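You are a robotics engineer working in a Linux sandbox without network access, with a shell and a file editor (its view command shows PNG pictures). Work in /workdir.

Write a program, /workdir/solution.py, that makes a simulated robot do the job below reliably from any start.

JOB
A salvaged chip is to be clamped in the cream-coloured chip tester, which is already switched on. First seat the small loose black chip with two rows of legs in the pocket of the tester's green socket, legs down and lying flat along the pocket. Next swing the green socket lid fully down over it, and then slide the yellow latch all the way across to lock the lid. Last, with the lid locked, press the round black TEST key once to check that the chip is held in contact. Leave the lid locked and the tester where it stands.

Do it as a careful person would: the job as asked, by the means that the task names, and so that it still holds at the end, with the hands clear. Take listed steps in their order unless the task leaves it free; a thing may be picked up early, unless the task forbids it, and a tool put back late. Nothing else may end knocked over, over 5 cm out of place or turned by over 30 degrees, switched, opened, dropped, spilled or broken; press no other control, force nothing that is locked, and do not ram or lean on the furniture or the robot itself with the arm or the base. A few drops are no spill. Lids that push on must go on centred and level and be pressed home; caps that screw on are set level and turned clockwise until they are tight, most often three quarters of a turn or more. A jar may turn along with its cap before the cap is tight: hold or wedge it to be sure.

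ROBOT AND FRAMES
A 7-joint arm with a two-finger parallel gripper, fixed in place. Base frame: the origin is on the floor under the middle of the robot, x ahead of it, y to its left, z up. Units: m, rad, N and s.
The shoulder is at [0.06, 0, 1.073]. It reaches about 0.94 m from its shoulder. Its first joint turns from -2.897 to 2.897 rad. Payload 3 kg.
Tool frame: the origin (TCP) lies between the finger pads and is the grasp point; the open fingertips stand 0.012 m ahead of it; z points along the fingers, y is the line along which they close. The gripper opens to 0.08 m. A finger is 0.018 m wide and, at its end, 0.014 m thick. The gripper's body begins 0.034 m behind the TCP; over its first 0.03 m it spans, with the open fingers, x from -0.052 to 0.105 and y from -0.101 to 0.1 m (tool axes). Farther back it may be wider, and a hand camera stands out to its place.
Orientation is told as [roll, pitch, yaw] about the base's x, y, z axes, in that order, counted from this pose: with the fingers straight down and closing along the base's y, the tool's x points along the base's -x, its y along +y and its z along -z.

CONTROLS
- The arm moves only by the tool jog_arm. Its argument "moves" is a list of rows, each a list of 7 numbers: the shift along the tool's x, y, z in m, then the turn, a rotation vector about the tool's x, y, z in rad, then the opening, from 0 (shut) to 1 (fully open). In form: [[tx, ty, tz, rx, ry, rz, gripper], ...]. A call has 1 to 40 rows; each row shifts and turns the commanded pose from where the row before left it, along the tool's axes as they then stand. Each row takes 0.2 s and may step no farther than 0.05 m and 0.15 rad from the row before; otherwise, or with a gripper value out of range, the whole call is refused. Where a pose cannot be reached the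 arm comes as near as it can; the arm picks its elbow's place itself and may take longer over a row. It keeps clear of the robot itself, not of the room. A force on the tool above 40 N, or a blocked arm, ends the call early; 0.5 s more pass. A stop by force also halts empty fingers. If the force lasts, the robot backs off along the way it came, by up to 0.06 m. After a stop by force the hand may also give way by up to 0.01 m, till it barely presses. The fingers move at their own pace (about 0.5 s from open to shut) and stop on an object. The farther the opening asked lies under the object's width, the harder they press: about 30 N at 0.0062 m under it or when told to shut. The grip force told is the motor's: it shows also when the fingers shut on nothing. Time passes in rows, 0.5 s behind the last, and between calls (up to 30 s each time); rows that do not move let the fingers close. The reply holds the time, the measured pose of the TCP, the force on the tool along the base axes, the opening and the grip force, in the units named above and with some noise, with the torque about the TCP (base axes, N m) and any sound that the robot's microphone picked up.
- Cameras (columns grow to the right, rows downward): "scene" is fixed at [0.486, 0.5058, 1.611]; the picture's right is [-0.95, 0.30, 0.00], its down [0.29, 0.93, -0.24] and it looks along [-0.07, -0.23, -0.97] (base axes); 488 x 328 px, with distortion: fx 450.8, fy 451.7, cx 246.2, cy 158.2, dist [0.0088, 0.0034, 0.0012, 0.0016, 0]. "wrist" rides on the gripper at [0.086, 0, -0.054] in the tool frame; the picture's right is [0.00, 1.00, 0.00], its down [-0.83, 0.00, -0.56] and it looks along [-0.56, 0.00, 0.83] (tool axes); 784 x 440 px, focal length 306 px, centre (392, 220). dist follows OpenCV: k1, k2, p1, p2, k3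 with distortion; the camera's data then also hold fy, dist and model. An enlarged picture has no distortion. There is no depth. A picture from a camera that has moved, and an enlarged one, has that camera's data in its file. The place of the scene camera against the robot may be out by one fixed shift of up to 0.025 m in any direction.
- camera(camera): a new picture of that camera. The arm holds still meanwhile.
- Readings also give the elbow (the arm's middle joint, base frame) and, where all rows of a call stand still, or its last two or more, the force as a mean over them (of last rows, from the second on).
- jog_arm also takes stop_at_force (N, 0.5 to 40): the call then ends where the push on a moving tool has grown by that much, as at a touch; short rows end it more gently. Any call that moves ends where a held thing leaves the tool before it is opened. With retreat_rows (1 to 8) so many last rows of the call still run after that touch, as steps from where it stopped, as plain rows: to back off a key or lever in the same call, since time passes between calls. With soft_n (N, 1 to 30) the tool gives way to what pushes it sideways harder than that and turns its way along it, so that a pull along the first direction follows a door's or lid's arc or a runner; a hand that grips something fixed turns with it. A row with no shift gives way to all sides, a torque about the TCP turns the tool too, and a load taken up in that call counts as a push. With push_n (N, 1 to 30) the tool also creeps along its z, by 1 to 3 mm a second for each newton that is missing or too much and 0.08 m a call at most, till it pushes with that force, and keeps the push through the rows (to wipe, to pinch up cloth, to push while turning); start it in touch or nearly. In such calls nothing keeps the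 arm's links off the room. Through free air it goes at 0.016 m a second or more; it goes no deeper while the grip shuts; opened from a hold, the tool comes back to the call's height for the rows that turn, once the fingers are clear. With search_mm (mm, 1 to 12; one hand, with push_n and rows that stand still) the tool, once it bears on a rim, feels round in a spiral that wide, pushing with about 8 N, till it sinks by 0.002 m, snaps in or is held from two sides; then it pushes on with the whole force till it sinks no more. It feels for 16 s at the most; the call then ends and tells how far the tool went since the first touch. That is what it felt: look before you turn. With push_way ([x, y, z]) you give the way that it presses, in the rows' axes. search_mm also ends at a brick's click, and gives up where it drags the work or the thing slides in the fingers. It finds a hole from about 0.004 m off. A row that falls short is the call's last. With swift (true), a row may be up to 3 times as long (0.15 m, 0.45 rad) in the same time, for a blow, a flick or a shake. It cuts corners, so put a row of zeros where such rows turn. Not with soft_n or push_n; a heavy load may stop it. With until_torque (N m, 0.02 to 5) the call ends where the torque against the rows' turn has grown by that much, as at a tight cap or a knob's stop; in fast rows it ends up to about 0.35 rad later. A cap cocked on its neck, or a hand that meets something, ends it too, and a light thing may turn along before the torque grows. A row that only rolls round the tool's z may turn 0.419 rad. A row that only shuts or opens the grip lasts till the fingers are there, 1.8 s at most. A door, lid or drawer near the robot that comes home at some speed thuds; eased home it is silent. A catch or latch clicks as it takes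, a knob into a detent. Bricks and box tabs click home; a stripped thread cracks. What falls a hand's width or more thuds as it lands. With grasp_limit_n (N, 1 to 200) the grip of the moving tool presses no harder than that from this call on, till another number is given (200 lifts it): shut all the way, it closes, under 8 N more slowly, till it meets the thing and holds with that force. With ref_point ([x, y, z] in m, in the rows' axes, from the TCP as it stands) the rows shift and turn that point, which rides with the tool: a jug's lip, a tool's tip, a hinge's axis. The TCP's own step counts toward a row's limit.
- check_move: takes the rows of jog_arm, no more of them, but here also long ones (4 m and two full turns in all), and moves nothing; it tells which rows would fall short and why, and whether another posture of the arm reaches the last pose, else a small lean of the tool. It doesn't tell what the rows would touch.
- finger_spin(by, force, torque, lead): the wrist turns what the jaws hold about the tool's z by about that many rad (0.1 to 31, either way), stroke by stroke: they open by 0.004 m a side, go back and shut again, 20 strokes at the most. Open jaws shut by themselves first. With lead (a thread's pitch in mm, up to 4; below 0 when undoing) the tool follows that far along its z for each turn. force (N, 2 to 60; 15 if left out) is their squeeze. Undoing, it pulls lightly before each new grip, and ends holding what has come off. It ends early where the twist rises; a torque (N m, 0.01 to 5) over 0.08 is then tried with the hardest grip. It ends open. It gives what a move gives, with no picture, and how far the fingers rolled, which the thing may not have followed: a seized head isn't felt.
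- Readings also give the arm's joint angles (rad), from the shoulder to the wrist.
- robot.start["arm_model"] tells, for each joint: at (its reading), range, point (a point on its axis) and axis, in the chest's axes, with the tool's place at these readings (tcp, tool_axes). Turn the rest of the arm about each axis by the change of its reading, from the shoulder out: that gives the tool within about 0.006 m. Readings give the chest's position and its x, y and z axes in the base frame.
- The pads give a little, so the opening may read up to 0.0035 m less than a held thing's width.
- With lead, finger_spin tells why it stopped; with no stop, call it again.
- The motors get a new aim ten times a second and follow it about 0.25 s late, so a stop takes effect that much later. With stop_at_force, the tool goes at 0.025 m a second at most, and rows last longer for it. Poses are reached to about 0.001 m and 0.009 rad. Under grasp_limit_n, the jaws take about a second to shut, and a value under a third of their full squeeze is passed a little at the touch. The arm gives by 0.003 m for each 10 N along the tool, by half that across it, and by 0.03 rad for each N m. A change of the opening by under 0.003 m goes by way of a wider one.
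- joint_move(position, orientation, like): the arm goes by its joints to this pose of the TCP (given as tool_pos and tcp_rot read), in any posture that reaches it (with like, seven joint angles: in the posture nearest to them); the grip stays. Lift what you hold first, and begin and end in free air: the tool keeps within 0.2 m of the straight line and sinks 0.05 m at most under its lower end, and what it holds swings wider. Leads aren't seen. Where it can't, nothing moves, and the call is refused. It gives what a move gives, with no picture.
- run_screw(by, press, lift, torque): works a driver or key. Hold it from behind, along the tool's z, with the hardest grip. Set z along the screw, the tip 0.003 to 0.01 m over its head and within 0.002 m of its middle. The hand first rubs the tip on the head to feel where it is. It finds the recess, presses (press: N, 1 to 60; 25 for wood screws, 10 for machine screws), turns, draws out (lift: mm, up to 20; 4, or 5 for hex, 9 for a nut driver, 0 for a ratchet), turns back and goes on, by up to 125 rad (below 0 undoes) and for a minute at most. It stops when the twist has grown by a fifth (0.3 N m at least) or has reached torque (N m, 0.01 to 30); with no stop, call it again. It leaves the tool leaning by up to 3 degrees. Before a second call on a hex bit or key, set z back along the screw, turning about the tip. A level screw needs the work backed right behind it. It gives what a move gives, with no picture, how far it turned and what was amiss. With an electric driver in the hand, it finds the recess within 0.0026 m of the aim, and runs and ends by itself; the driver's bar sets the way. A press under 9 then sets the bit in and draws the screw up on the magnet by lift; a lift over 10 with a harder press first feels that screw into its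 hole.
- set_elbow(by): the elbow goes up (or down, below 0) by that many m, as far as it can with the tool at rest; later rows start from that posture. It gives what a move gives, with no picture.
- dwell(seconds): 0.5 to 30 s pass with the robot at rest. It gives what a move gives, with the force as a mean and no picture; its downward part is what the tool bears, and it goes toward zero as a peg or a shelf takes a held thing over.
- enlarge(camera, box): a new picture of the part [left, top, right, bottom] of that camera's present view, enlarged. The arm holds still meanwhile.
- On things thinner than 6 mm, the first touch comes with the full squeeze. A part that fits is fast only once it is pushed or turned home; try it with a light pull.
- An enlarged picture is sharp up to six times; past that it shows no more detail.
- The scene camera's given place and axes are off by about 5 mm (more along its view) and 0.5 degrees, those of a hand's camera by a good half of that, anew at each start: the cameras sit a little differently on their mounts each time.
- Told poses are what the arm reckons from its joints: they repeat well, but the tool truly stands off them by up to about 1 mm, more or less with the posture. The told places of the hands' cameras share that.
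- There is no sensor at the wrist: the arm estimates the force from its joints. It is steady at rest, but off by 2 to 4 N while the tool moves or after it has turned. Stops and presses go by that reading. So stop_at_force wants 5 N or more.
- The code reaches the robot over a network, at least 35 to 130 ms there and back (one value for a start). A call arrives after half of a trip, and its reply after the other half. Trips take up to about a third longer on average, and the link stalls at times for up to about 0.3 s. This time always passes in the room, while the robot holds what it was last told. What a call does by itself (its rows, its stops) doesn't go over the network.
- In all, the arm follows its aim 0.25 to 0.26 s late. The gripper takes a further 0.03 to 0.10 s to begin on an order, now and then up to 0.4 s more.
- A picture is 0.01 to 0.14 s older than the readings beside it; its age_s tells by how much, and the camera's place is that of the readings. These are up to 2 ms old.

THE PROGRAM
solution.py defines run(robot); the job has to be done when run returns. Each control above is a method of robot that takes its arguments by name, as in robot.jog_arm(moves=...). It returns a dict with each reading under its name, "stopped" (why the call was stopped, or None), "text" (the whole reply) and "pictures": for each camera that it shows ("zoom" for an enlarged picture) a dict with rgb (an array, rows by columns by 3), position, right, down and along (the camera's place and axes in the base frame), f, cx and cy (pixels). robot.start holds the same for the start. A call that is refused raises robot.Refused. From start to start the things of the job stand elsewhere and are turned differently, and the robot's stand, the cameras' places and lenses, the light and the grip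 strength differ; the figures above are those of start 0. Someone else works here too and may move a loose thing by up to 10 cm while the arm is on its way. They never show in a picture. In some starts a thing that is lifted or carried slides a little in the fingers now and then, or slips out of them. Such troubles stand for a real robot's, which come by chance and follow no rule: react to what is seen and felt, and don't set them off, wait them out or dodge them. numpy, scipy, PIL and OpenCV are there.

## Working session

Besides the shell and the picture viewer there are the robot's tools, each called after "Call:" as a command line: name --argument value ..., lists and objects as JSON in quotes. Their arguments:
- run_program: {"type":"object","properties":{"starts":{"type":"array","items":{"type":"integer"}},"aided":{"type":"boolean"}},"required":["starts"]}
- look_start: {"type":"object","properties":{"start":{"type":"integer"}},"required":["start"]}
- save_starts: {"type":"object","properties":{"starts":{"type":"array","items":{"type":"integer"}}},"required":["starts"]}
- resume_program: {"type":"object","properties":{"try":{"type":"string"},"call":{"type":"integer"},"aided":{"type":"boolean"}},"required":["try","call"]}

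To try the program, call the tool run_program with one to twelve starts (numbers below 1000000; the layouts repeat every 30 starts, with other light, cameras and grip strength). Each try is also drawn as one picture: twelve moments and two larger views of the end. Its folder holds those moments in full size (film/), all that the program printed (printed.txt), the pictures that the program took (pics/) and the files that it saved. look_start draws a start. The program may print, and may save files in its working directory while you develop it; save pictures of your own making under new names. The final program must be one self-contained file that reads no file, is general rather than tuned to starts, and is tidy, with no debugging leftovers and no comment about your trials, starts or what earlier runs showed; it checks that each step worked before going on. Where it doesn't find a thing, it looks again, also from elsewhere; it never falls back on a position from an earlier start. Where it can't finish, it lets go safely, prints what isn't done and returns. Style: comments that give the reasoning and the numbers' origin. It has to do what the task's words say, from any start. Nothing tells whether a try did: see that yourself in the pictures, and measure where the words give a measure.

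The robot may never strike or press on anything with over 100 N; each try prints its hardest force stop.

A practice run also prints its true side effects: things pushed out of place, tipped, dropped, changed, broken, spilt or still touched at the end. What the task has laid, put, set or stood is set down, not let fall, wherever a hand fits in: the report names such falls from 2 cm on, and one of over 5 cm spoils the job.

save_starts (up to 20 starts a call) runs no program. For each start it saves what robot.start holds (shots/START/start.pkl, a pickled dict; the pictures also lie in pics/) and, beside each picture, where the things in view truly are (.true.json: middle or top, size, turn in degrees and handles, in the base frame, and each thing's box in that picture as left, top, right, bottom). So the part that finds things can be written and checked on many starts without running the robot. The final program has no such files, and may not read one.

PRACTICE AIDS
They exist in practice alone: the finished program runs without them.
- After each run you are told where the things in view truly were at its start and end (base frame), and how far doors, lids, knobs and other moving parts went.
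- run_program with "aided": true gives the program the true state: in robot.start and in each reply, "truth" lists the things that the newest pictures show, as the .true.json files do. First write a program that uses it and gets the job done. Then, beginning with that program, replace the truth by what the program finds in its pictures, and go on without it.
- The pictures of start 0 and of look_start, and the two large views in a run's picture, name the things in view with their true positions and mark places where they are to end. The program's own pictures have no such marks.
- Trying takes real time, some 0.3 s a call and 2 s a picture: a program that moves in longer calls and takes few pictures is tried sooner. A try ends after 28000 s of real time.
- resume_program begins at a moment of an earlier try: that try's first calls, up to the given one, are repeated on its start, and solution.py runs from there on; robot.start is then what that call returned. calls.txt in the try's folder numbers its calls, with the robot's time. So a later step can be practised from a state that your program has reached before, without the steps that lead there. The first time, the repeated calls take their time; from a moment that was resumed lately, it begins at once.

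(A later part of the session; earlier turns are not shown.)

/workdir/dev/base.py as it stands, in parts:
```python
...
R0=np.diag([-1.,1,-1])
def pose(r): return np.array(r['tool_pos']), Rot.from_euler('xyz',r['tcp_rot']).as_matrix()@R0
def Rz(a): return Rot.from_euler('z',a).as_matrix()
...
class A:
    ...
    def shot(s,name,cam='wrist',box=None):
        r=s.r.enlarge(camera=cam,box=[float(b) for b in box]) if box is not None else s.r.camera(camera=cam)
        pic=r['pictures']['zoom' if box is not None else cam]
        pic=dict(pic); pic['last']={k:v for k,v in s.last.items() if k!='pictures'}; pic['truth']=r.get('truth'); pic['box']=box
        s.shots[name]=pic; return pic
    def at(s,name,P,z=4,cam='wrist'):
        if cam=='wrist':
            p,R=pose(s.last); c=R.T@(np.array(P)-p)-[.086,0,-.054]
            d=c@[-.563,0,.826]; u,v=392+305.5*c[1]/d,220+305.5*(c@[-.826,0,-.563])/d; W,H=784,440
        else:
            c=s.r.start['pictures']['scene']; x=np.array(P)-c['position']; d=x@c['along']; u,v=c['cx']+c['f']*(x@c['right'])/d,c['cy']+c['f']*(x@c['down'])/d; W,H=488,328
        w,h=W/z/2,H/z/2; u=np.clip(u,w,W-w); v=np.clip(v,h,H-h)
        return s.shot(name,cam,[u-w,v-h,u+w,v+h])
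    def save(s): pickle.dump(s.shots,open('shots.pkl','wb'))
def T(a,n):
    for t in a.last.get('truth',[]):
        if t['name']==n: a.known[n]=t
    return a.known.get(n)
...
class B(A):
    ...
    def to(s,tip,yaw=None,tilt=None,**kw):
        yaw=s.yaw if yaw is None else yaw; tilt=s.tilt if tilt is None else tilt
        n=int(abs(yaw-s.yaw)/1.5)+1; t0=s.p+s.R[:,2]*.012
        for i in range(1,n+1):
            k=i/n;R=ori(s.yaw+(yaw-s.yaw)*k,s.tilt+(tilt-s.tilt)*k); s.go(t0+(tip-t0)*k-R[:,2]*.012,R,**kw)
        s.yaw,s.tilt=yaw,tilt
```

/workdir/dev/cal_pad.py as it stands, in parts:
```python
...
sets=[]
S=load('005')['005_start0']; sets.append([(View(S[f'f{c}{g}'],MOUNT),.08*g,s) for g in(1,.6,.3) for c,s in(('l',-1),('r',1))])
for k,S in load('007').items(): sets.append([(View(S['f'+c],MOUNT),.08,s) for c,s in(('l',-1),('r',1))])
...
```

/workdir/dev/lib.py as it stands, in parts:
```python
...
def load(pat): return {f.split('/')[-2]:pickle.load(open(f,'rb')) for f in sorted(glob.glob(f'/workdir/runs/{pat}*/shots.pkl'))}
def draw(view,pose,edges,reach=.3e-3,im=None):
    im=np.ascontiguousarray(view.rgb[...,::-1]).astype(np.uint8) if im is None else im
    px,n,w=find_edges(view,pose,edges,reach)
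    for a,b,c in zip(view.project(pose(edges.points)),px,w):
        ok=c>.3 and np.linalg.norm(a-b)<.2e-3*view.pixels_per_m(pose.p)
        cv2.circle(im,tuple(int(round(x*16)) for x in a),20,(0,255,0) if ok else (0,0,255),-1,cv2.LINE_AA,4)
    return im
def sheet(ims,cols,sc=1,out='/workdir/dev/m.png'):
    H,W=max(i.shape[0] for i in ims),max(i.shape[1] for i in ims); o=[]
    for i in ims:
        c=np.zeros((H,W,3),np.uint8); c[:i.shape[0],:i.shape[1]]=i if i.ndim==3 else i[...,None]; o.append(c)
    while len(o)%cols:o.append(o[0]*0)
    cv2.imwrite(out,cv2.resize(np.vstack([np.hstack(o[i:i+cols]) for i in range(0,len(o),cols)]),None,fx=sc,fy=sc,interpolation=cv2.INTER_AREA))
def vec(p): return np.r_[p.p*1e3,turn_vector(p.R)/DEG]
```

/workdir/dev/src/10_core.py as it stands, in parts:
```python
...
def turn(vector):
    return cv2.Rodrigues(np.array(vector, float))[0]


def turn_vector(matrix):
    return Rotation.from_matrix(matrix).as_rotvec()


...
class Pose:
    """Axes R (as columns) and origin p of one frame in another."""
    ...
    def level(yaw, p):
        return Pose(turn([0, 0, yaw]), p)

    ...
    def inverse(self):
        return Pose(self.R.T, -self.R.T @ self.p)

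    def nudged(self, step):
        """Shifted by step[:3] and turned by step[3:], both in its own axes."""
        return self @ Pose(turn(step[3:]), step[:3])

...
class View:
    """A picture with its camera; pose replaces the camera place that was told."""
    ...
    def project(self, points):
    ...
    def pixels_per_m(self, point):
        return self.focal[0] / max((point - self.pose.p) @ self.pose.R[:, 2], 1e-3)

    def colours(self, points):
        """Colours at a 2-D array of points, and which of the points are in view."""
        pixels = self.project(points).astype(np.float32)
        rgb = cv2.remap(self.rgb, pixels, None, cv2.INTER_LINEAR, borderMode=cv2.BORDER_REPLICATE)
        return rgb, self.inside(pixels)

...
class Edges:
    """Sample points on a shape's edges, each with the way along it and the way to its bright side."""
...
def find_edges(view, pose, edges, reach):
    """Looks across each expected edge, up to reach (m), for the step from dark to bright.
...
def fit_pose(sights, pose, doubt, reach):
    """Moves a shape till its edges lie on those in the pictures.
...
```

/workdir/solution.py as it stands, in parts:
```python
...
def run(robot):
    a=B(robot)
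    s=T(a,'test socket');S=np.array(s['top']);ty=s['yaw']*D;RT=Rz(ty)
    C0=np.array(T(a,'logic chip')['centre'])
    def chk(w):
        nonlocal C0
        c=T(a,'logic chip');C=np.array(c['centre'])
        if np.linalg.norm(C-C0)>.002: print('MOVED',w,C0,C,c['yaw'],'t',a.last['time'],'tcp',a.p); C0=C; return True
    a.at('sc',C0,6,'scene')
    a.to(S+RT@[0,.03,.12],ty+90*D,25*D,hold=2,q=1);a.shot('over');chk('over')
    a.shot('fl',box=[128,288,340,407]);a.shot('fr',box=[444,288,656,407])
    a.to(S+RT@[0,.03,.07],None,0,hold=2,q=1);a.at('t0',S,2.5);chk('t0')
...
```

View /workdir/dev/m.png

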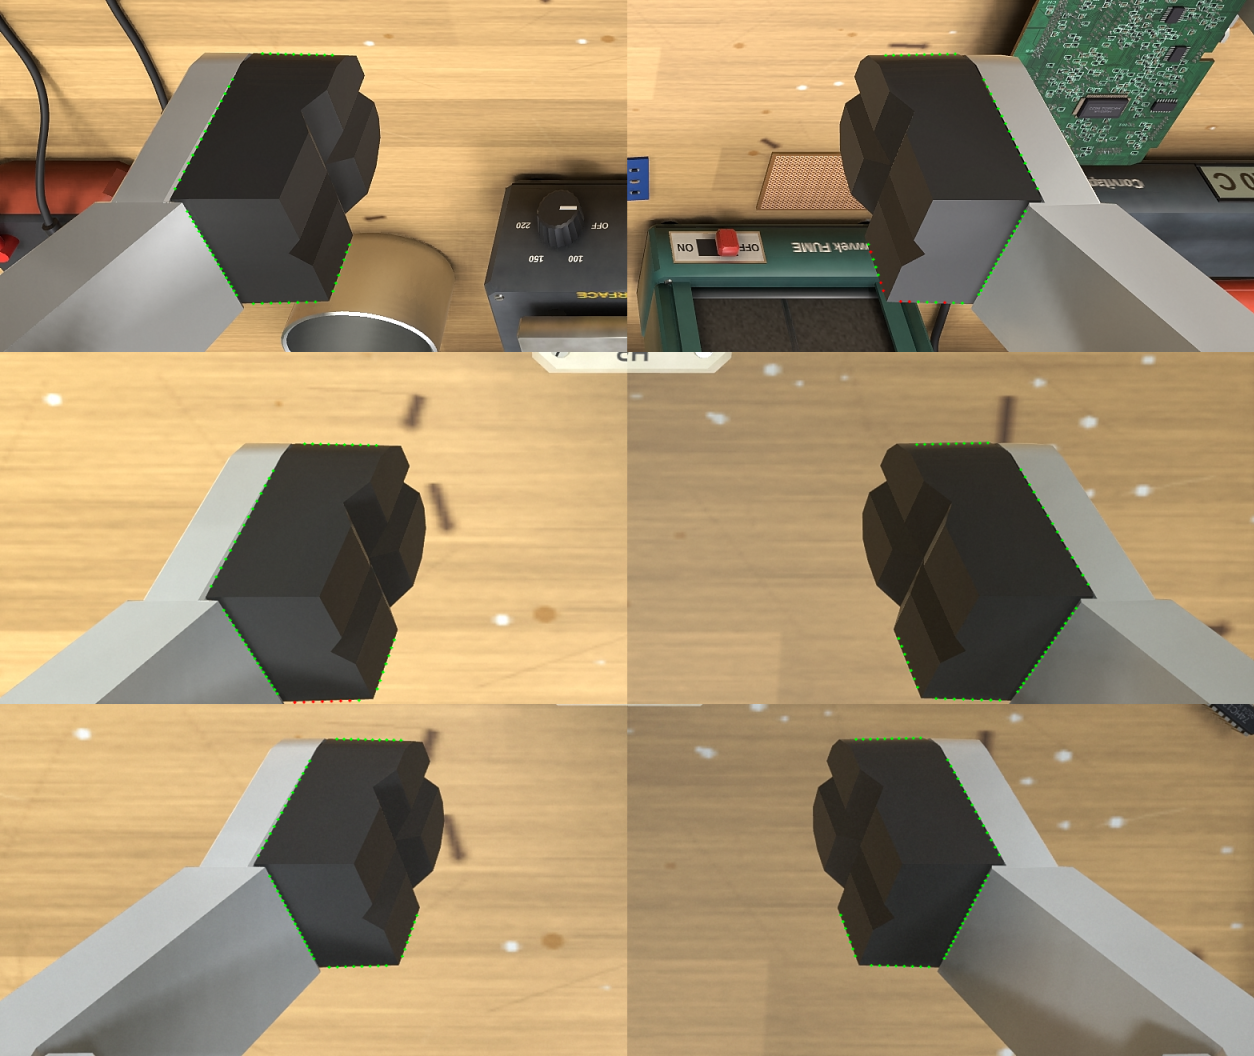

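```bash
cd /workdir; python3 - <<'E'
exec(open('/workdir/dev/lib.py').read())
S=load('006')['006_start0'];S7=load('007')
a=cv2.imread('runs/004_start0/pics/032_zoom.png')[145:305,240:480]
b=S['c3']['rgb'][150:330,150:390,::-1];c=S['c5']['rgb'][150:330,170:410,::-1];d=S7['007_start10']['c1']['rgb'][70:230,290:530,::-1]
sheet([cv2.resize(x,None,fx=3,fy=3,interpolation=cv2.INTER_CUBIC) for x in(a,b,c,d)],2)
E
```

```text
(no output)
```

View /workdir/dev/m.png

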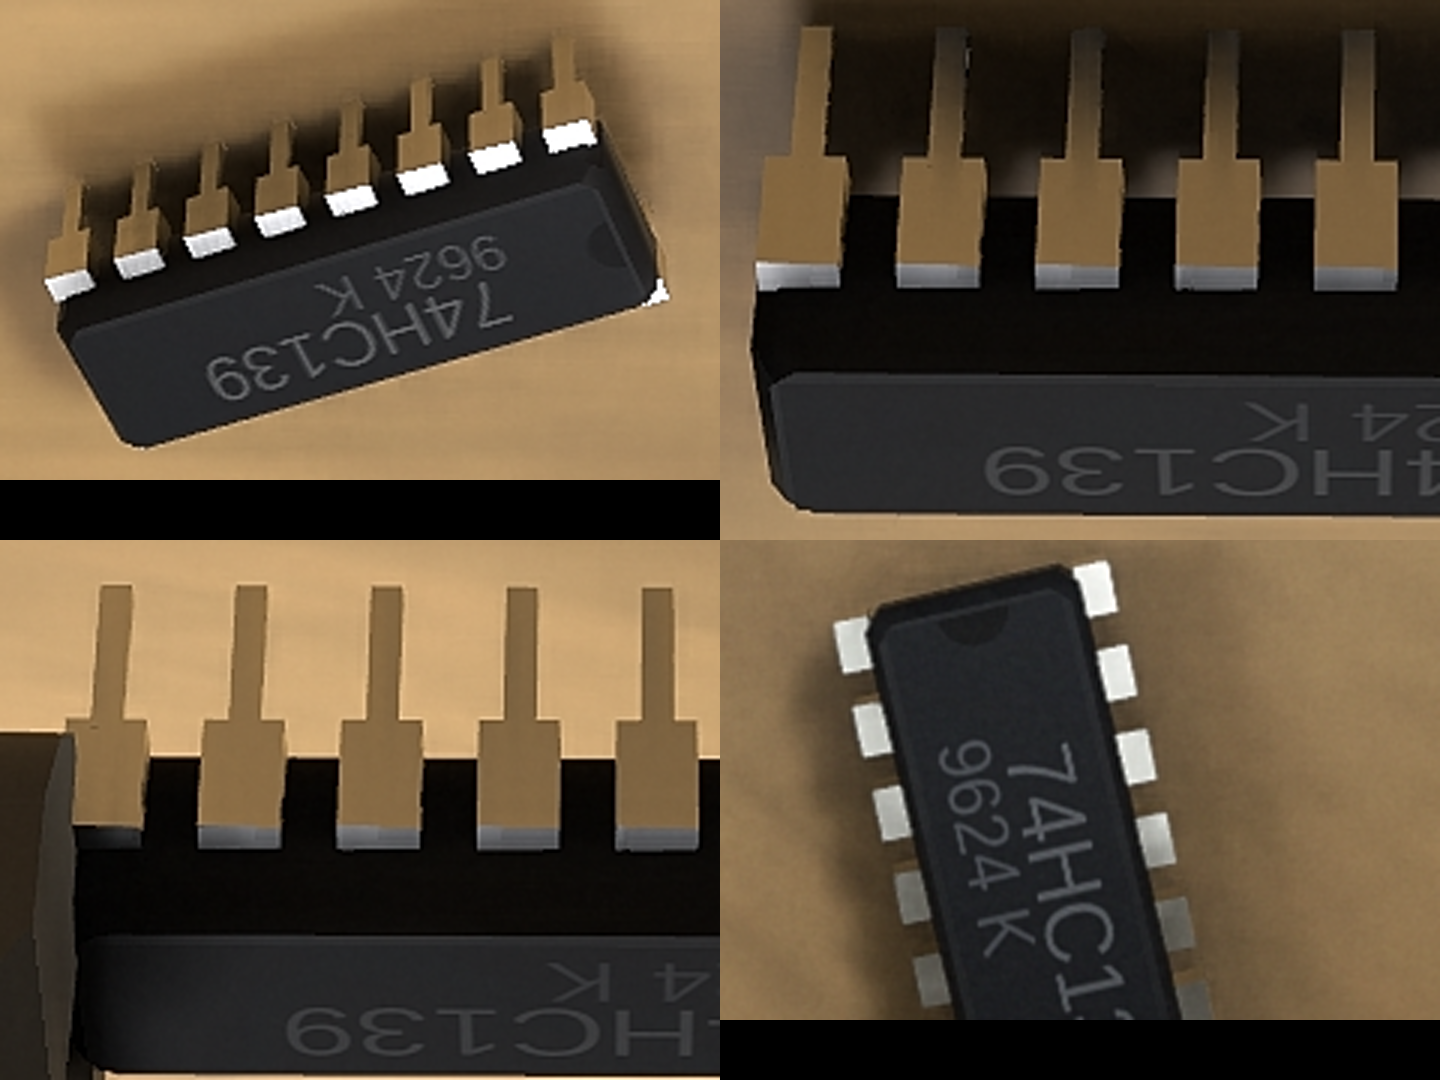

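```bash
cd /workdir; cat > dev/cal2.py <<'E'
exec(open('/workdir/dev/lib.py').read())
from scipy.optimize import least_squares
import itertools
MOUNT=Pose(turn(turn_vector(np.array([[0,1,0],[-.8269,0,-.5623],[-.5623,0,.8269]]).T)),mm(86.3,0,-54.5))
def pad(w,s):
    hw,yo1,yo2,yb1,yb2,yi,zs,dz,dy=8.57,9.42,9.42,8.07,8.07,-.3,10.06,-.1,-.09; zt=-6.
    P=lambda x,y,z: mm(x,s*(w*500+y),z)
    return Edges([(P(7.6,.8,zs+dz),P(7.6,8.6,zs-dz),[0,0,1]),(P(hw-.3,yo1,7),P(hw-.3,yo2,-5),[0,s,0]),(P(7.5,yb1,zt),P(-7.5,yb2,zt),[0,s,0]),(P(-hw,7.3,zt+dy),P(-hw,.6,zt-dy),[-1,0,0]),(P(-hw,yi,-5.3),P(-hw,yi,0),[0,-s,0])],.8e-3)
def mount(l,r):
    p,sh=fit_pose([(View(l,MOUNT),pad(.08,-1)),(View(r,MOUNT),pad(.08,1))],Pose(np.eye(3),[0,0,0]),[4e-3]*3+[.005]*3,7e-3); return p.inverse()@MOUNT
def V(pic,X):
    v=View(pic); v.tool=Pose(v.pose.R@MOUNT.R.T,pic['last']['tool_pos']); v.pose=v.tool@X; return v
def box(lo,hi,b=0):
    lo,hi=mm(*lo),mm(*hi);c=(lo+hi)/2;h=(hi-lo)/2
    return np.array([c+np.array(s)*(h-b*MM*(1-e)) for s in itertools.product((-1,1),repeat=3) for e in (np.eye(3) if b else np.ones((1,3)))])
def sock(q): return [box((-20,-q[0],-q[3]),(20,q[0],q[1]),q[2])]
def chip(q):
    L,W,z0,z1,b,lw,lz,ly=q
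    return [box((-L,-W,z0),(L,W,z1),b)]+[box((x-lw,min(s*W,s*ly),lz-2.1),(x+lw,max(s*W,s*ly),lz)) for s in(-1,1) for x in (np.arange(8)-3.5)*2.54]
def samples(parts,view,pose,sp):
    eye=pose.inverse()(view.pose.p);out=[];polys={}
    for k,v in enumerate(parts):
        if k and np.sign(v[0,1])*eye[1]<3.2e-3: continue
        px=view.project(pose(v)).astype(np.float32);h=cv2.convexHull(px,returnPoints=False)[:,0];polys[k]=px[h]
        for i,j in zip(h,np.roll(h,-1)):
            n=int(round(np.linalg.norm(v[i]-v[j])/sp))
            if np.linalg.norm(px[i]-px[j])<.9e-3*view.pixels_per_m(pose.p):continue
            out+=[(k,i,j,(t+.5)/n) for t in range(n)]
    m=.2e-3*view.pixels_per_m(pose.p);keep=[]
    for s,p in zip(out,view.project(pose(pts(parts,out)))):
        d=lambda k:cv2.pointPolygonTest(polys[k],tuple(map(float,p)),True)
        if (s[0] and d(0)>m) or (not s[0] and all(d(k)<-m for k in polys if k)):keep.append(s)
    return keep
def pts(parts,sm): return np.array([parts[k][i]*(1-t)+parts[k][j]*t for k,i,j,t in sm])
def edges(parts,sm):
    e=Edges([(parts[k][i],parts[k][j],((parts[k][i]+parts[k][j])/2-parts[k].mean(0))*(-1e2 if k else 1e2)) for k,i,j,t in sm],1); e.points=pts(parts,sm); return e
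S5=load('005')['005_start0'];S6=load('006')['006_start0'];S7=load('007')
X={k:mount(S['fl'],S['fr']) for k,S in S7.items()};X0=mount(S5['fl1'],S5['fr1'])
def tr(pic,n): return [t for t in pic['last']['truth'] if t['name']==n][0]
def bundle(model,q,sets,sp,free):
    poses=[]
    for vs,p in sets:
        p0=p
        for r in(3e-3,.8e-3): p,sh=fit_pose([(v,edges(model(q),samples(model(q),v,p,sp))) for v in vs],p,[3e-3]*3+[.003,.003,.05],r)
        poses.append(p); print(vec(p0.inverse()@p),round(sh,2),*[vec(p.inverse()@fit_pose([(v,edges(model(q),samples(model(q),v,p,sp)))],p,[3e-3]*3+[.003,.003,.05],1e-3)[0])[:3] for v in vs])
    allv=[(v,fit_pose([(v,edges(model(q),samples(model(q),v,p,sp)))],p,[1e-3]*3+[.003,.003,.05],1e-3)[0],p) for (vs,_),p in zip(sets,poses) for v in vs]
    q0=q.copy()
    for it in range(3):
        SM=[samples(model(q),v,p,sp) for v,p,_ in allv];F=[find_edges(v,p,edges(model(q),sm),.4e-3) for (v,p,_),sm in zip(allv,SM)]
        P0=[pts(model(q),sm) for sm in SM];dP=[np.array([pts(model(q+e*.01),sm)-a for e in np.eye(len(q))])/.01 for sm,a in zip(SM,P0)]
        def res(x):
            r=[(q+x[:len(q)]-q0)/free]
            for i,((v,p,pj),(px,n,w)) in enumerate(zip(allv,F)):
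                pp=p.nudged(x[len(q)+6*i:][:6]*1e-3)
                r+=[((v.project(pp(P0[i]+np.tensordot(x[:len(q)],dP[i],1)))-px)*n).sum(1)*w,np.repeat(pp.R[2,:2]/.01,4)*.5,(pp.p-pj.p)*500]
            return np.concatenate(r)
        o=least_squares(res,np.zeros(len(q)+6*len(allv)),loss='soft_l1',f_scale=.5,max_nfev=12)
        allv=[(v,p.nudged(o.x[len(q)+6*i:][:6]*1e-3),pj) for i,(v,p,pj) in enumerate(allv)];q=q+o.x[:len(q)];print(np.round(q,3).tolist(),np.median(abs(o.fun)))
    return q,allv
if __name__=='__main__':
  if sys.argv[1]=='s':
    sets=[([V(S6[n],X0) for n in ('tz0','tz1','tz2')],Pose.level(-90*DEG,[.645,.4,.774]))]+[([V(S6[n],X0)],Pose.level(-90*DEG,[.645,.4,.774])) for n in('tz4','tz5','tz12')]
    for k,S in S7.items():
        t=tr(S['t0'],'test socket');sets.append(([V(S[n],X[k]) for n in('t0','t1')],Pose.level(t['yaw']*DEG,t['top'])))
    q,allv=bundle(sock,np.array(eval(sys.argv[2])),sets,1e-3,1);model=sock;sp=1e-3
  else:
    sets=[([V(S6[n],X0) for n in ('c0','c1','c2','c3')],Pose.level(-68*DEG,[.505,.471,.74])),([V(S6['c5'],X0)],Pose.level(-68*DEG,[.505,.471,.76]))]
    for k,S in S7.items():
        t=tr(S['c1'],'logic chip');sets.append(([V(S[n],X[k]) for n in('c0','c1')],Pose.level(t['yaw']*DEG,np.array(t['centre'])-[0,0,.003])))
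    q,allv=bundle(chip,np.array(eval(sys.argv[2])),sets,.4e-3,np.array([1,1,1,.001,1,1,1,1]));model=chip;sp=.4e-3
  sheet([draw(v,p,edges(model(q),samples(model(q),v,p,sp))) for v,p,_ in allv[1:10]],3,.7)
E
python3 dev/cal2.py s "[12,3,.4,0.01]"; python3 dev/cal2.py c "[9.65,3.175,2.6,6.4,.45,.75,4.4,4.05]"
```

```text
[ 0.86 -0.03 -0.88 -0.07  0.   -0.55] 0.74 [-0.72 -0.03  0.52] [-0.    0.14 -0.22] [ 0.44 -0.   -0.02]
[ 0.19 -1.36 -0.29 -0.01 -0.12 -0.64] 1.0 [ 0.   -0.    0.01]
[ 0.13 -0.21 -1.16 -0.04 -0.05 -0.67] 0.99 [-0.01  0.   -0.  ]
[ 1.9  -0.8  -1.17 -0.07 -0.2  -0.38] 0.97 [ 0.04  0.   -0.02]
[ 0.38  1.21 -0.14  0.26  0.08 -0.27] 0.72 [ 0.2   0.5  -1.64] [ 0.16 -0.25  0.2 ]
[-0.21  1.61 -0.02  0.37  0.14  0.02] 0.84 [ 0.25  0.18 -0.66] [-0.15 -0.51  0.42]
[-0.11  1.36  0.49  0.32  0.11 -0.04] 0.84 [ 0.06  0.08 -0.34] [-0.13 -0.25  0.2 ]
[-0.09  0.77  0.04  0.15  0.   -0.23] 0.84 [ 0.    0.18 -0.65] [ 0.07 -0.14  0.11]
[-0.55  1.48  0.58  0.09 -0.07 -0.66] 0.89 [ 0.04  0.08 -0.16] [ 0.   -0.42  0.3 ]
[ 0.14  0.27  0.11 -0.17  0.09  0.07] 0.91 [ 0.08  0.06 -0.34] [-0.05  0.29 -0.24]
[-0.22  1.18  0.76  0.28  0.08 -0.03] 0.81 [ 0.04  0.03 -0.13] [-0.01 -0.16  0.12]
[ 0.4   1.05  1.27 -0.06  0.03 -0.34] 0.76 [ 0.28  0.74 -2.33] [ 0.09  0.19 -0.16]
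[11.993, 3.729, 1.018, 0.069] 0.11546524871473163
[11.972, 3.174, 0.452, -0.234] 0.11997549048234223
[11.992, 3.765, 1.043, 0.048] 0.11415793641516331
[ 1.02 -0.09 -0.61 -0.01 -0.04 -1.  ] 0.62 [-1.08 -0.09  0.49] [ 0.01 -0.94  0.24] [-0.09 -0.49  0.34] [ 0.15 -0.4  -0.07]
[-0.25  3.58 -2.19 -0.03 -0.01 -0.62] 0.67 [ 0.   -0.09  0.04]
[-0.12 -0.71 -1.11  0.03 -0.01 -0.29] 0.82 [0.08 0.3  1.29] [-0.11  1.12  1.53]
[ 0.61  0.31  0.08 -0.01  0.01 -0.31] 1.0 [0.16 0.   1.42] [-0.14 -0.01  0.57]
[-0.16  0.29  1.97  0.01 -0.03  0.02] 0.83 [-0.02  0.    0.21] [ 0.14  0.12 -1.04]
[0.57 0.25 1.42 0.05 0.01 0.22] 0.81 [0.   0.01 0.18] [-0.26  0.23 -1.12]
[ 0.44 -0.23  0.55 -0.04  0.02 -0.37] 1.0 [ 0.03 -0.07  1.28] [-0.05  0.09  0.44]
[ 0.13  0.26  1.36 -0.02  0.01 -0.18] 0.95 [-0.01 -0.01  0.05] [ 0.16 -0.13 -0.8 ]
[-0.12  0.17  1.8  -0.01 -0.01 -0.29] 1.0 [ 0.04 -0.05  0.52] [ 0.1   0.09 -0.93]
[-0.58 -1.12  0.22 -0.    0.   -0.42] 0.66 [0.14 0.22 0.86] [-0.13  0.94  1.32]
[9.679, 3.189, 2.437, 6.4, 0.83, 0.76, 4.639, 3.905] 0.09908054895295294
[9.67, 3.182, 2.741, 6.4, 0.585, 0.761, 4.819, 3.861] 0.10343425240822943
[9.683, 3.19, 2.53, 6.4, 0.768, 0.763, 4.692, 3.803] 0.09563812956892906
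```

```bash
cd /workdir; python3 - <<'E'
s=open('dev/cal2.py').read()
a=s.index('def box(');b=s.index('def sock(')
s=s[:a]+'''def box(lo,hi,b=0):
    lo,hi=mm(*lo),mm(*hi);c=(lo+hi)/2;h=(hi-lo)/2
    return np.array([c+np.array(s)*(h-b*MM) for s in itertools.product((-1,1),repeat=3)]+[[b*MM]*3])
'''+s[b:]
s=s.replace("px=view.project(pose(v)).astype(np.float32);h=cv2.convexHull(px,returnPoints=False)[:,0];polys[k]=px[h]","px=view.project(pose(v[:8])).astype(np.float32);h=cv2.convexHull(px,returnPoints=False)[:,0];polys[k]=px[h]")
s=s.replace("out+=[(k,i,j,(t+.5)/n) for t in range(n)]","nn=np.cross(v[i]-v[j],v[i]-eye);nn*=np.sign(nn@(v[i]-v[:8].mean(0)))/np.linalg.norm(nn);out+=[(k,i,j,(t+.5)/n,nn) for t in range(n)]")
s=s.replace("d(0)>m)","d(0)>m-parts[0][8,0]*view.pixels_per_m(pose.p))")
s=s.replace("parts[k][j]*t for k,i,j,t in sm]","parts[k][j]*t+nn*parts[k][8,0] for k,i,j,t,nn in sm]")
s=s.replace("((parts[k][i]+parts[k][j])/2-parts[k].mean(0))*(-1e2 if k else 1e2)) for k,i,j,t in sm]","nn*(-1 if k else 1)) for k,i,j,t,nn in sm]")
s=s.replace("sets,1e-3,1)","sets,1e-3,np.array([1,1,.02,.02]))").replace("[1,1,1,.001,1,1,1,1]","[1,1,1,.001,.02,1,1,.02]")
open('dev/cal2.py','w').write(s)
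E
python3 dev/cal2.py s "[12,3,.5,0.01]"; python3 dev/cal2.py c "[9.65,3.175,2.8,6.4,.7,.76,4.85,4.05]"
```

```text
[ 0.86 -0.03 -0.87 -0.16 -0.05 -0.54] 0.73 [-0.72 -0.03  0.58] [ 0.    0.16 -0.28] [ 0.44  0.04 -0.04]
[ 0.19 -1.36 -0.24 -0.01 -0.12 -0.64] 1.0 [ 0.   -0.    0.01]
[ 0.19 -0.21 -1.11 -0.04 -0.12 -0.67] 1.0 [0.01 0.   0.  ]
[ 1.86 -0.8  -1.14 -0.07 -0.16 -0.37] 0.97 [ 0.03  0.   -0.02]
[ 0.38  1.17 -0.09 -0.03  0.06 -0.27] 0.73 [ 0.18  0.46 -1.5 ] [ 0.17 -0.17  0.14]
[-0.21  1.57  0.    0.19  0.09  0.1 ] 0.82 [ 0.22  0.12 -0.46] [-0.16 -0.37  0.32]
[-0.12  1.33  0.53  0.12  0.03 -0.03] 0.86 [ 0.07  0.09 -0.35] [-0.13 -0.12  0.1 ]
[-0.08  0.72  0.09 -0.15 -0.02 -0.24] 0.84 [-0.01  0.14 -0.51] [ 0.07 -0.08  0.06]
[-0.55  1.47  0.59 -0.07 -0.13 -0.63] 0.9 [ 0.04  0.06 -0.14] [-0.   -0.32  0.24]
[ 0.14  0.23  0.15 -0.46  0.08  0.08] 0.92 [ 0.08  0.04 -0.25] [-0.05  0.36 -0.29]
[-0.22  1.14  0.8  -0.    0.04 -0.04] 0.81 [ 0.07  0.14 -0.49] [-0.01 -0.08  0.06]
[ 0.4   1.    1.32 -0.37  0.03 -0.34] 0.76 [ 0.25  0.7  -2.17] [ 0.09  0.26 -0.2 ]
[11.985, 3.623, 1.3, 0.028] 0.13598940780418464
[11.976, 3.52, 1.184, 0.01] 0.12011503951564495
[11.973, 2.758, 0.516, 0.009] 0.11801837861714273
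[ 1.08  0.01 -0.89  0.08 -0.02 -0.99] 0.68 [-1.13 -0.17  0.94] [-0.05 -1.04  0.57] [-0.15 -0.79  0.78] [ 0.09 -0.83  0.39]
[-0.34  0.2  -0.6   0.07 -0.04 -0.65] 0.89 [ 0.    0.06 -0.03]
[-0.16 -0.7  -1.11 -0.08 -0.02 -0.34] 0.9 [0.11 0.58 2.53] [-0.07  1.16  1.65]
[ 0.61  0.31  0.31 -0.01  0.01 -0.32] 1.0 [ 0.17 -0.    1.53] [-0.27  0.02  1.05]
[ 0.17  0.29  2.16  0.01 -0.01  0.01] 0.84 [-0.35  0.01  0.37] [-0.08  0.06 -0.56]
[0.57 0.24 1.56 0.03 0.   0.22] 0.86 [0.01 0.02 0.35] [-0.33  0.07 -0.39]
[ 0.45 -0.22  0.69 -0.02  0.01 -0.4 ] 1.0 [ 0.03 -0.07  1.45] [-0.13  0.25  1.19]
[ 0.13  0.26  1.57 -0.02  0.   -0.18] 1.0 [-0.01 -0.01  0.18] [ 0.11 -0.09 -0.58]
[-0.15  0.18  1.67 -0.   -0.   -0.22] 0.99 [ 0.08 -0.05  0.91] [-0.01  0.06 -0.04]
[-0.63 -1.07  0.36  0.04 -0.02 -0.37] 0.88 [0.21 0.54 2.15] [-0.08  0.68  0.97]
[9.733, 3.222, 2.385, 6.4, 1.257, 0.759, 4.649, 4.049] 0.1006265530567925
[9.745, 3.215, 2.22, 6.4, 1.436, 0.759, 4.557, 4.049] 0.0954432087653301
[9.751, 3.218, 2.126, 6.4, 1.548, 0.758, 4.499, 4.049] 0.09761470613716218
```

View /workdir/dev/m.png

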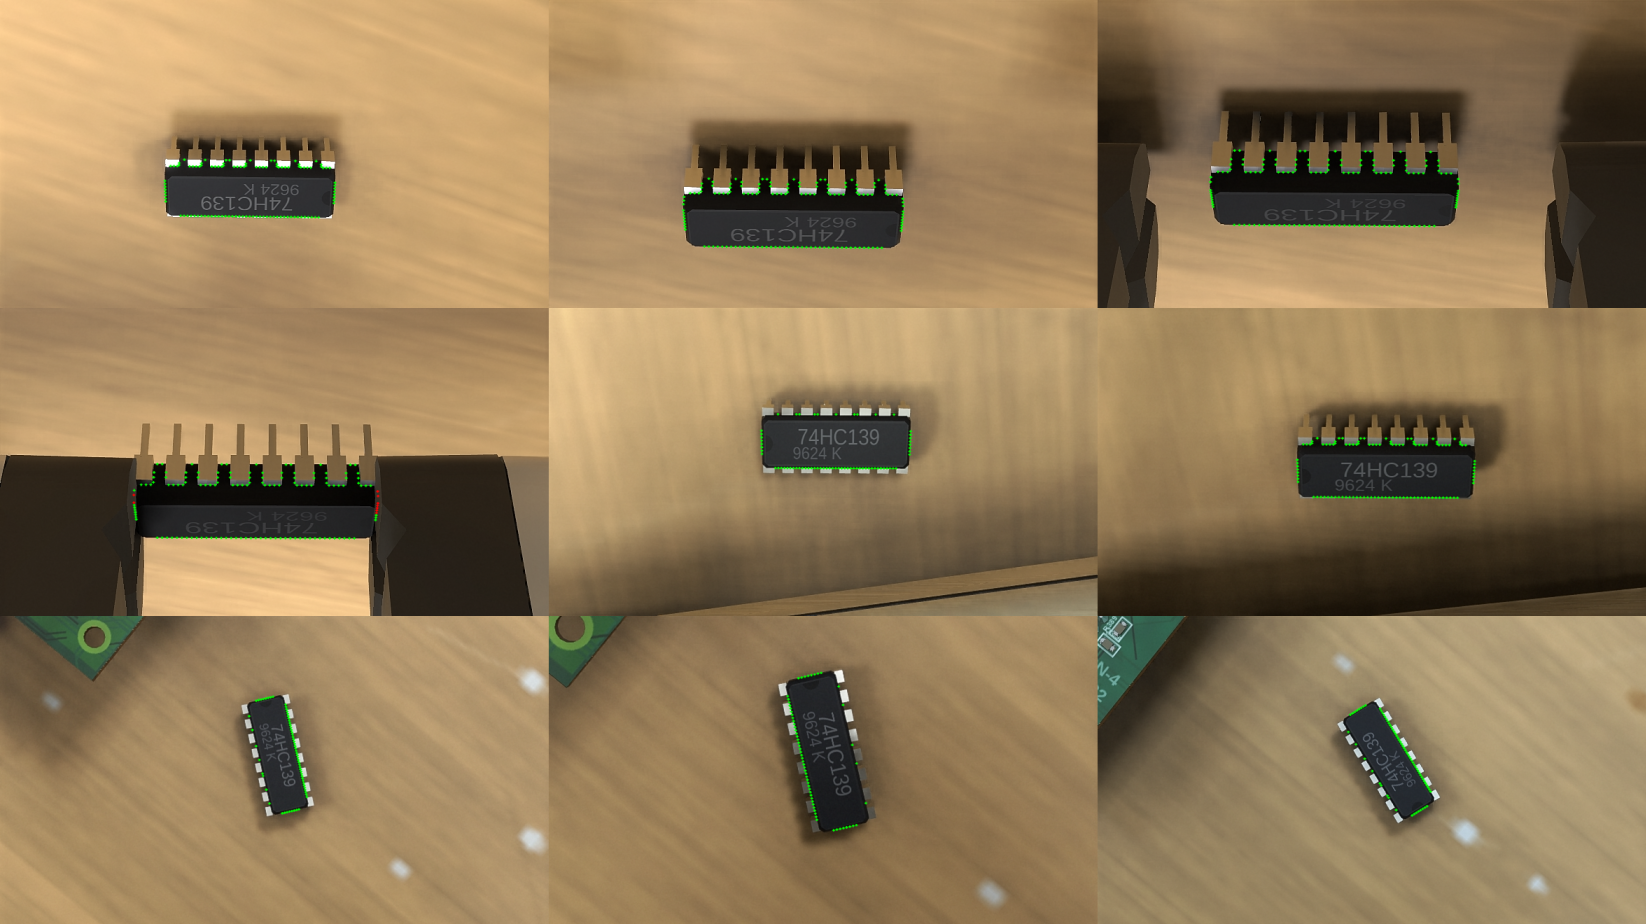

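```bash
cd /workdir; cat > dev/cal3.py <<'E'
__name__='x'
exec(open('/workdir/dev/cal2.py').read())
q=np.array([9.66,3.175,2.8,6.4,.75,.76,4.85,4.05])
def prof(v,p,x,lo,hi,hw=.15):
    eye=p.inverse()(v.pose.p)*1e3; el=np.arctan2(eye[2],-eye[1]); n=np.array([0,np.sin(el),np.cos(el)])
    s=np.arange(lo,hi,.01); P=np.array([[np.array([x+d,0,0])+n*t for t in s] for d in np.linspace(-hw,hw,5)])*1e-3
    c=v.colours(p(P))[0].mean(0); g=ndimage.gaussian_filter1d(c,5,axis=0,order=1); m=np.linalg.norm(g,axis=1); r=m/(ndimage.gaussian_filter1d(c.mean(1),8)+10)
    pk=[i for i in range(1,len(s)-1) if m[i]==m[max(0,i-12):i+13].max() and r[i]>.018]
    return round(el/DEG,1),round(np.linalg.norm(eye),1),[(round(float(s[i]),2),int(g[i].sum()*10)) for i in pk]
for n,z in(('c0',.74),('c1',.74),('c2',.74),('c3',.74),('c5',.76)):
    v=V(S6[n],X0);p=Pose.level(-68*DEG,[.505,.471,z])
    for r in(3e-3,.8e-3): p,sh=fit_pose([(v,edges(chip(q),samples(chip(q),v,p,.4e-3)))],p,[3e-3]*3+[.0003,.003,.05],r)
    print(n,vec(p),sh);print('  leg',prof(v,p,6.35,-5,9));print('  gap',prof(v,p,7.62,-5,9))
q=np.array([12,3,.5,0])
for n in('tz0','tz1','tz2','p4'):
    v=V(S6[n],X0);p=Pose.level(-90*DEG,[.645,.4,.774])
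    for r in(3e-3,.8e-3): p,sh=fit_pose([(v,edges(sock(q),samples(sock(q),v,p,1e-3)))],p,[3e-3]*3+[.0003,.003,.05],r)
    print(n,vec(p),sh);print('  end',prof(v,p,15,-15,15,1));print('  mid',prof(v,p,0,-15,15))
E
python3 dev/cal3.py
```

```text
c0 [504.85 471.   740.01   0.    -0.   -69.02] 1.0
  leg (np.float64(81.6), np.float64(124.4), [(-3.5, 210), (-2.62, -511), (-2.04, 71), (3.88, -55), (4.15, 440), (4.85, -238)])
  gap (np.float64(81.6), np.float64(124.4), [(-3.69, -47), (-3.37, -32), (-2.81, 58), (-2.63, -83), (-2.05, 76), (3.87, -58), (4.14, 122)])
c1 [504.42 469.68 739.69   0.     0.   -68.9 ] 0.9343065693430657
  leg (np.float64(54.4), np.float64(151.6), [(-0.51, 332), (0.27, -386), (1.46, 88), (6.16, 371)])
  gap (np.float64(54.4), np.float64(151.6), [(-2.99, -38), (-2.83, -36), (-2.64, -28), (-0.68, 23), (1.47, 72), (6.17, 228)])
c2 [504.56 469.84 739.93  -0.01  -0.01 -68.88] 1.0
  leg (np.float64(37.1), np.float64(119.6), [(-2.42, -22), (-0.27, 54), (1.48, 344), (2.03, -362), (3.49, 86), (3.7, -19), (6.83, 212)])
  gap (np.float64(37.1), np.float64(119.6), [(-1.98, -20), (0.63, -29), (1.1, 15), (1.44, 60), (1.62, -45), (2.0, -17), (3.48, 82), (3.7, -21), (6.81, 225)])
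c3 [504.6  469.6  739.53  -0.    -0.01 -68.89] 1.0
  leg (np.float64(28.3), np.float64(110.5), [(-1.48, 23), (0.54, 86), (2.47, 57), (2.89, -211), (4.44, 86), (6.92, 248)])
  gap (np.float64(28.3), np.float64(110.5), [(-3.41, -26), (-1.66, -12), (0.55, 21), (0.86, 21), (1.24, -118), (1.79, 15), (2.45, 14), (2.68, -18), (2.89, -22), (4.44, 85), (6.92, 248)])
c5 [504.91 471.33 759.48  -0.02  -0.03 -68.65] 0.8910256410256411
  leg (np.float64(28.3), np.float64(110.9), [(-1.93, -116), (0.54, -65), (2.49, 2), (2.89, -186), (4.44, 82), (6.93, 324)])
  gap (np.float64(28.3), np.float64(110.9), [(1.23, -360), (1.68, 13), (2.47, -19), (2.88, -8), (4.45, 67), (6.92, 325)])
tz0 [644.94 399.85 773.7    0.     0.   -90.6 ] 1.0
  end (np.float64(84.1), np.float64(134.5), [(-12.05, -259), (-11.73, 130), (-4.43, -291), (-3.89, 211), (4.52, -219), (5.0, 180), (12.28, 185)])
  mid (np.float64(84.1), np.float64(134.5), [(-12.04, -213), (-11.69, 114), (-4.45, -188), (-4.2, 117), (4.51, -154), (4.99, 80), (12.04, -59), (12.28, 129)])
tz1 [645.08 399.14 773.    -0.07  -0.06 -90.18] 0.84375
  end (np.float64(53.2), np.float64(147.9), [(-9.9, -55), (-8.27, 41), (-2.14, -33), (-1.81, 36), (4.95, -50), (5.27, 38), (10.57, 148), (14.89, -84)])
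  mid (np.float64(53.2), np.float64(147.9), [(-9.97, -53), (-8.25, 45), (-2.11, 193), (3.53, -127), (10.74, 191)])
tz2 [645.04 398.7  773.05  -0.02  -0.02 -90.47] 0.90625
  end (np.float64(35.3), np.float64(145.2), [(-7.19, -57), (4.74, -13), (5.01, 13), (8.76, 175), (12.61, -165)])
  mid (np.float64(35.3), np.float64(145.2), [(-7.2, -53), (-0.24, 75), (2.56, -47), (8.74, 214), (12.6, -127)])
p4 [645.35 399.12 772.43  -0.02  -0.02 -90.62] 0.9609375
  end (np.float64(48.4), np.float64(163.0), [(-9.22, -53), (-7.26, 34), (-1.57, -34), (10.41, 168), (14.72, -212)])
  mid (np.float64(48.4), np.float64(163.0), [(-9.24, -72), (1.64, -55), (2.98, -13), (3.8, 33), (4.19, -31), (4.6, 39), (4.86, -63), (5.11, 94), (5.34, -57), (6.44, 117), (6.59, -128), (7.25, 61), (10.33, 277), (14.75, -203)])
```

```bash
cd /workdir; cat > dev/cal4.py <<'E'
__name__='x'
exec(open('/workdir/dev/cal2.py').read())
q=np.array([12.1,3,.6,0])
def line(v,p,y,z,lo,hi,hw=.3):
    s=np.arange(lo,hi,.01); P=np.array([[[t,y+d,z] for t in s] for d in np.linspace(-hw,hw,7)])*1e-3
    return s,v.colours(p(P))[0].mean(0)
def peaks(s,c,th=.015):
    g=ndimage.gaussian_filter1d(c,8,axis=0,order=1); m=np.linalg.norm(g,axis=1); r=m/(ndimage.gaussian_filter1d(c.mean(1),8)+10)
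    return [(round(float(s[i]),2),int(g[i].sum()*10)) for i in range(1,len(s)-1) if m[i]==m[max(0,i-15):i+16].max() and r[i]>th]
L=[(n,V(S6[n],X0),Pose.level(-90*DEG,[.645,.4,.774])) for n in('tz0','tz8','tz4','tz1')]
for k,S in S7.items():
    t=tr(S['t0'],'test socket');L.append((k,V(S['t0'],X[k]),Pose.level(t['yaw']*DEG,t['top'])))
for n,v,p in L:
    for r in(3e-3,.8e-3): p,sh=fit_pose([(v,edges(sock(q),samples(sock(q),v,p,1e-3)))],p,[3e-3]*3+[.003,.003,.05],r)
    s,c=line(v,p,3.7,0.05,-10,10,.2); b=c[:,2]-c[:,2].mean(); ps=np.arange(2.45,2.65,.001); a=[(b*np.hanning(len(s))**.5*np.exp(2j*np.pi*s/k)).sum() for k in ps]
    print(n,vec(p)[2].round(2),round(sh,2),'pitch',ps[np.argmax(np.abs(a))].round(3),peaks(*line(v,p,0,0,-11,11,1)),peaks(*line(v,p,8,2.5,-22,22,1)))
sheet([cv2.resize(S7[k]['t0']['rgb'][130:300,270:530,::-1],None,fx=3,fy=3,interpolation=cv2.INTER_CUBIC) for k in('007_start7','007_start1')],2)
E
python3 dev/cal4.py
```

```text
tz0 772.83 0.83 pitch 2.552 [(-10.89, -66), (-10.54, 103), (10.38, -82), (10.76, 98)] [(-20.2, -75), (-19.97, 48), (19.76, -76), (20.0, 137)]
tz8 773.46 0.85 pitch 2.539 [(-10.79, -118), (-10.35, 129), (10.41, -118), (10.77, 198)] [(-20.02, -93), (-19.8, 69), (19.74, -161), (19.97, 209)]
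tz4 773.36 1.0 pitch 2.568 [(-10.56, 82), (9.47, -43), (10.37, 119)] [(-20.04, -65), (19.74, -126), (20.0, 186)]
tz1 772.98 0.86 pitch 2.544 [(-10.75, -86), (-10.35, 65), (10.51, -85), (10.85, 24)] [(-19.93, -45), (-19.68, 65)]
007_start1 771.68 0.81 pitch 2.59 [(10.26, -39), (10.59, 36)] [(-20.62, 60), (19.98, 60)]
007_start10 772.28 0.81 pitch 2.575 [(-10.87, 42), (10.28, -37), (10.61, 21)] [(-20.46, 43), (19.98, 67)]
007_start14 774.8 0.69 pitch 2.543 [(-10.83, -42), (-10.4, 61), (10.43, -35), (10.7, 28)] [(-20.02, -33), (-19.76, 47), (19.98, 51)]
007_start20 772.07 0.81 pitch 2.592 [(10.18, -48), (10.56, 22)] [(-20.49, 54), (19.97, 67)]
007_start25 775.42 0.69 pitch 2.543 [(-10.73, -32), (-10.39, 37), (10.45, -54), (10.83, 27)] [(-19.74, 34), (19.98, 46)]
007_start4 774.64 0.69 pitch 2.536 [(-10.67, -52), (-10.3, 105), (10.5, -80), (10.85, 73)] [(-19.97, -60), (-19.68, 58), (19.98, 97)]
007_start5 775.25 0.69 pitch 2.549 [(-10.69, -38), (-10.32, 54), (10.43, -48), (10.83, 30)] [(-19.69, 35), (19.98, 63)]
007_start7 772.12 0.81 pitch 2.599 [] [(-20.66, 25), (20.0, 29)]
```

View /workdir/dev/m.png

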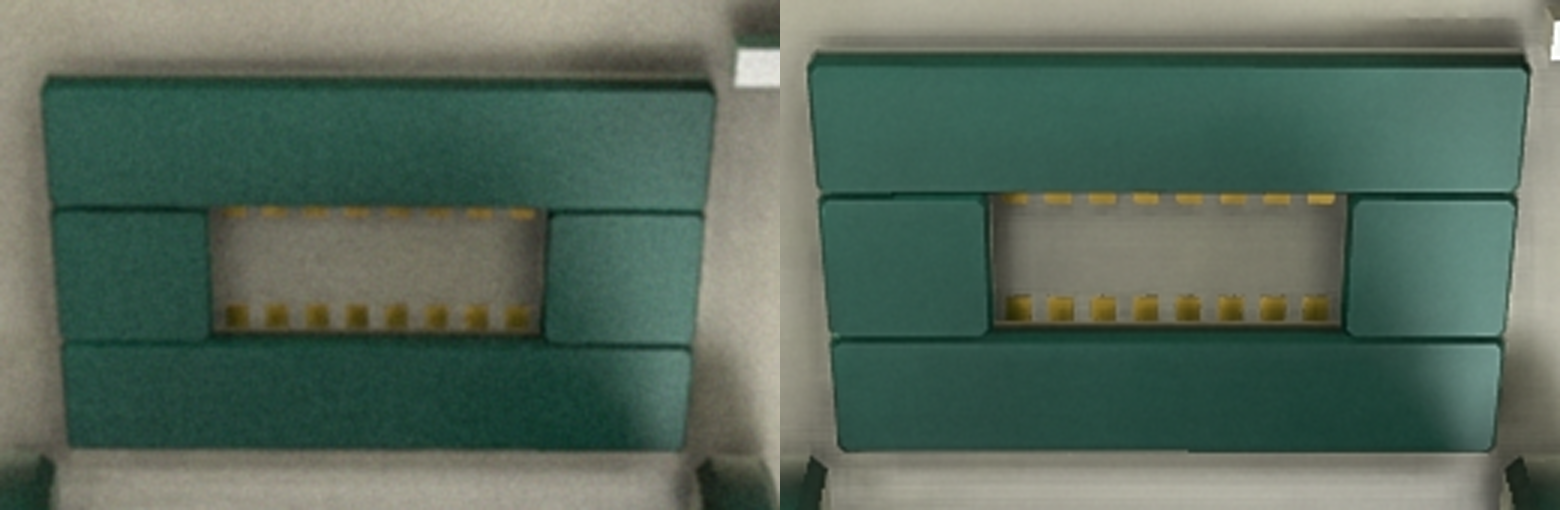

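```bash
cd /workdir
cat dev/base.py - > solution.py <<'E'
def run(robot):
    a=B(robot)
    S=np.array([.645,.4,.774]);RT=Rz(-90*D)
    W=lambda x,y,z:S+RT@np.array([x,y,z])*1e-3
    a.to(W(0,-30,120),0,-10*D,q=1,g=0)
    rng=np.random.default_rng(0)
    for off in ([0,0,3],[3,-3,3]):
        print('off',off)
        for i in range(7):
            d=np.r_[rng.uniform(-.7,.7,2),15]; a.to(W(*(d+off)),q=1); a.to(W(*d),q=1,step=.0015,hold=1); e=RT.T@(pose(a.last)[0]-a.p)*1e3
            o=[e.round(1)]
            for k in(1,2): a.to(W(*(d-[0,0,k])),q=1); o.append((RT.T@(pose(a.last)[0]-a.p)*1e3).round(1))
            print(d[:2].round(1),*o)
    def st(): print('    ',[(n[-5:],T(a,n).get('now')) for n in('test socket lid','test socket latch','test key')],T(a,'test socket')['top'],'tip',(RT.T@(pose(a.last)[0]+a.R[:,2]*.012-S)*1e3).round(1),a.last['ft_force'],a.last['stopped'],a.last.get('sound'))
    a.to(W(0,-10,80),q=1);a.to(W(0,50,80),None,0,q=1);a.to(W(0,50,48),q=1);st()
    for y,z in((40,48),(30,48),(20,47),(10,44),(3,38),(-3,31),(-6,24),(-8,18),(-8,15)):
        a.to(W(0,y,z),step=.003,q=1,stop_at_force=12);st()
        if y in(20,-6):a.at(f'l{y}',W(0,0,10),2)
    a.to(W(0,-8,8),step=.001,q=1,stop_at_force=8);st();a.at('l1',W(0,-10,10),2)
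    a.to(W(0,20,70),q=1,g=1);st();a.at('l2',W(0,-10,10),2)
    a.to(W(60,-10,60),-80*D,q=1);a.at('l3',W(0,-10,10),2)
    a.to(W(-60,-19,40),0,q=1,g=0);a.to(W(-60,-19,9),q=1);st()
    for x in(-54,-51,-48,-46,-44):
        a.to(W(x,-19,9),step=.001,q=1,stop_at_force=10);st()
    a.at('k0',W(-30,-19,10),2)
    a.to(W(-55,-19,9),q=1);a.to(W(-55,-19,50),q=1);a.to(W(0,30,70),q=1,g=1);st();a.at('k1',W(0,10,5),2)
    a.to(W(35,-57,40),q=1,g=0);a.to(W(35,-57,8),q=1);st()
    for z in(5,4,3,2,1,0,-1):
        a.to(W(35,-57,z),q=1,stop_at_force=10);st()
    a.shot('k2')
    a.to(W(35,-57,50),q=1);a.to(W(0,30,70),q=1,g=1);st();a.at('k3',W(0,10,5),2)
    robot.dwell(seconds=20);a.at('k4',W(0,10,5),2)
    a.save()
E
```

```text
(no output)
```

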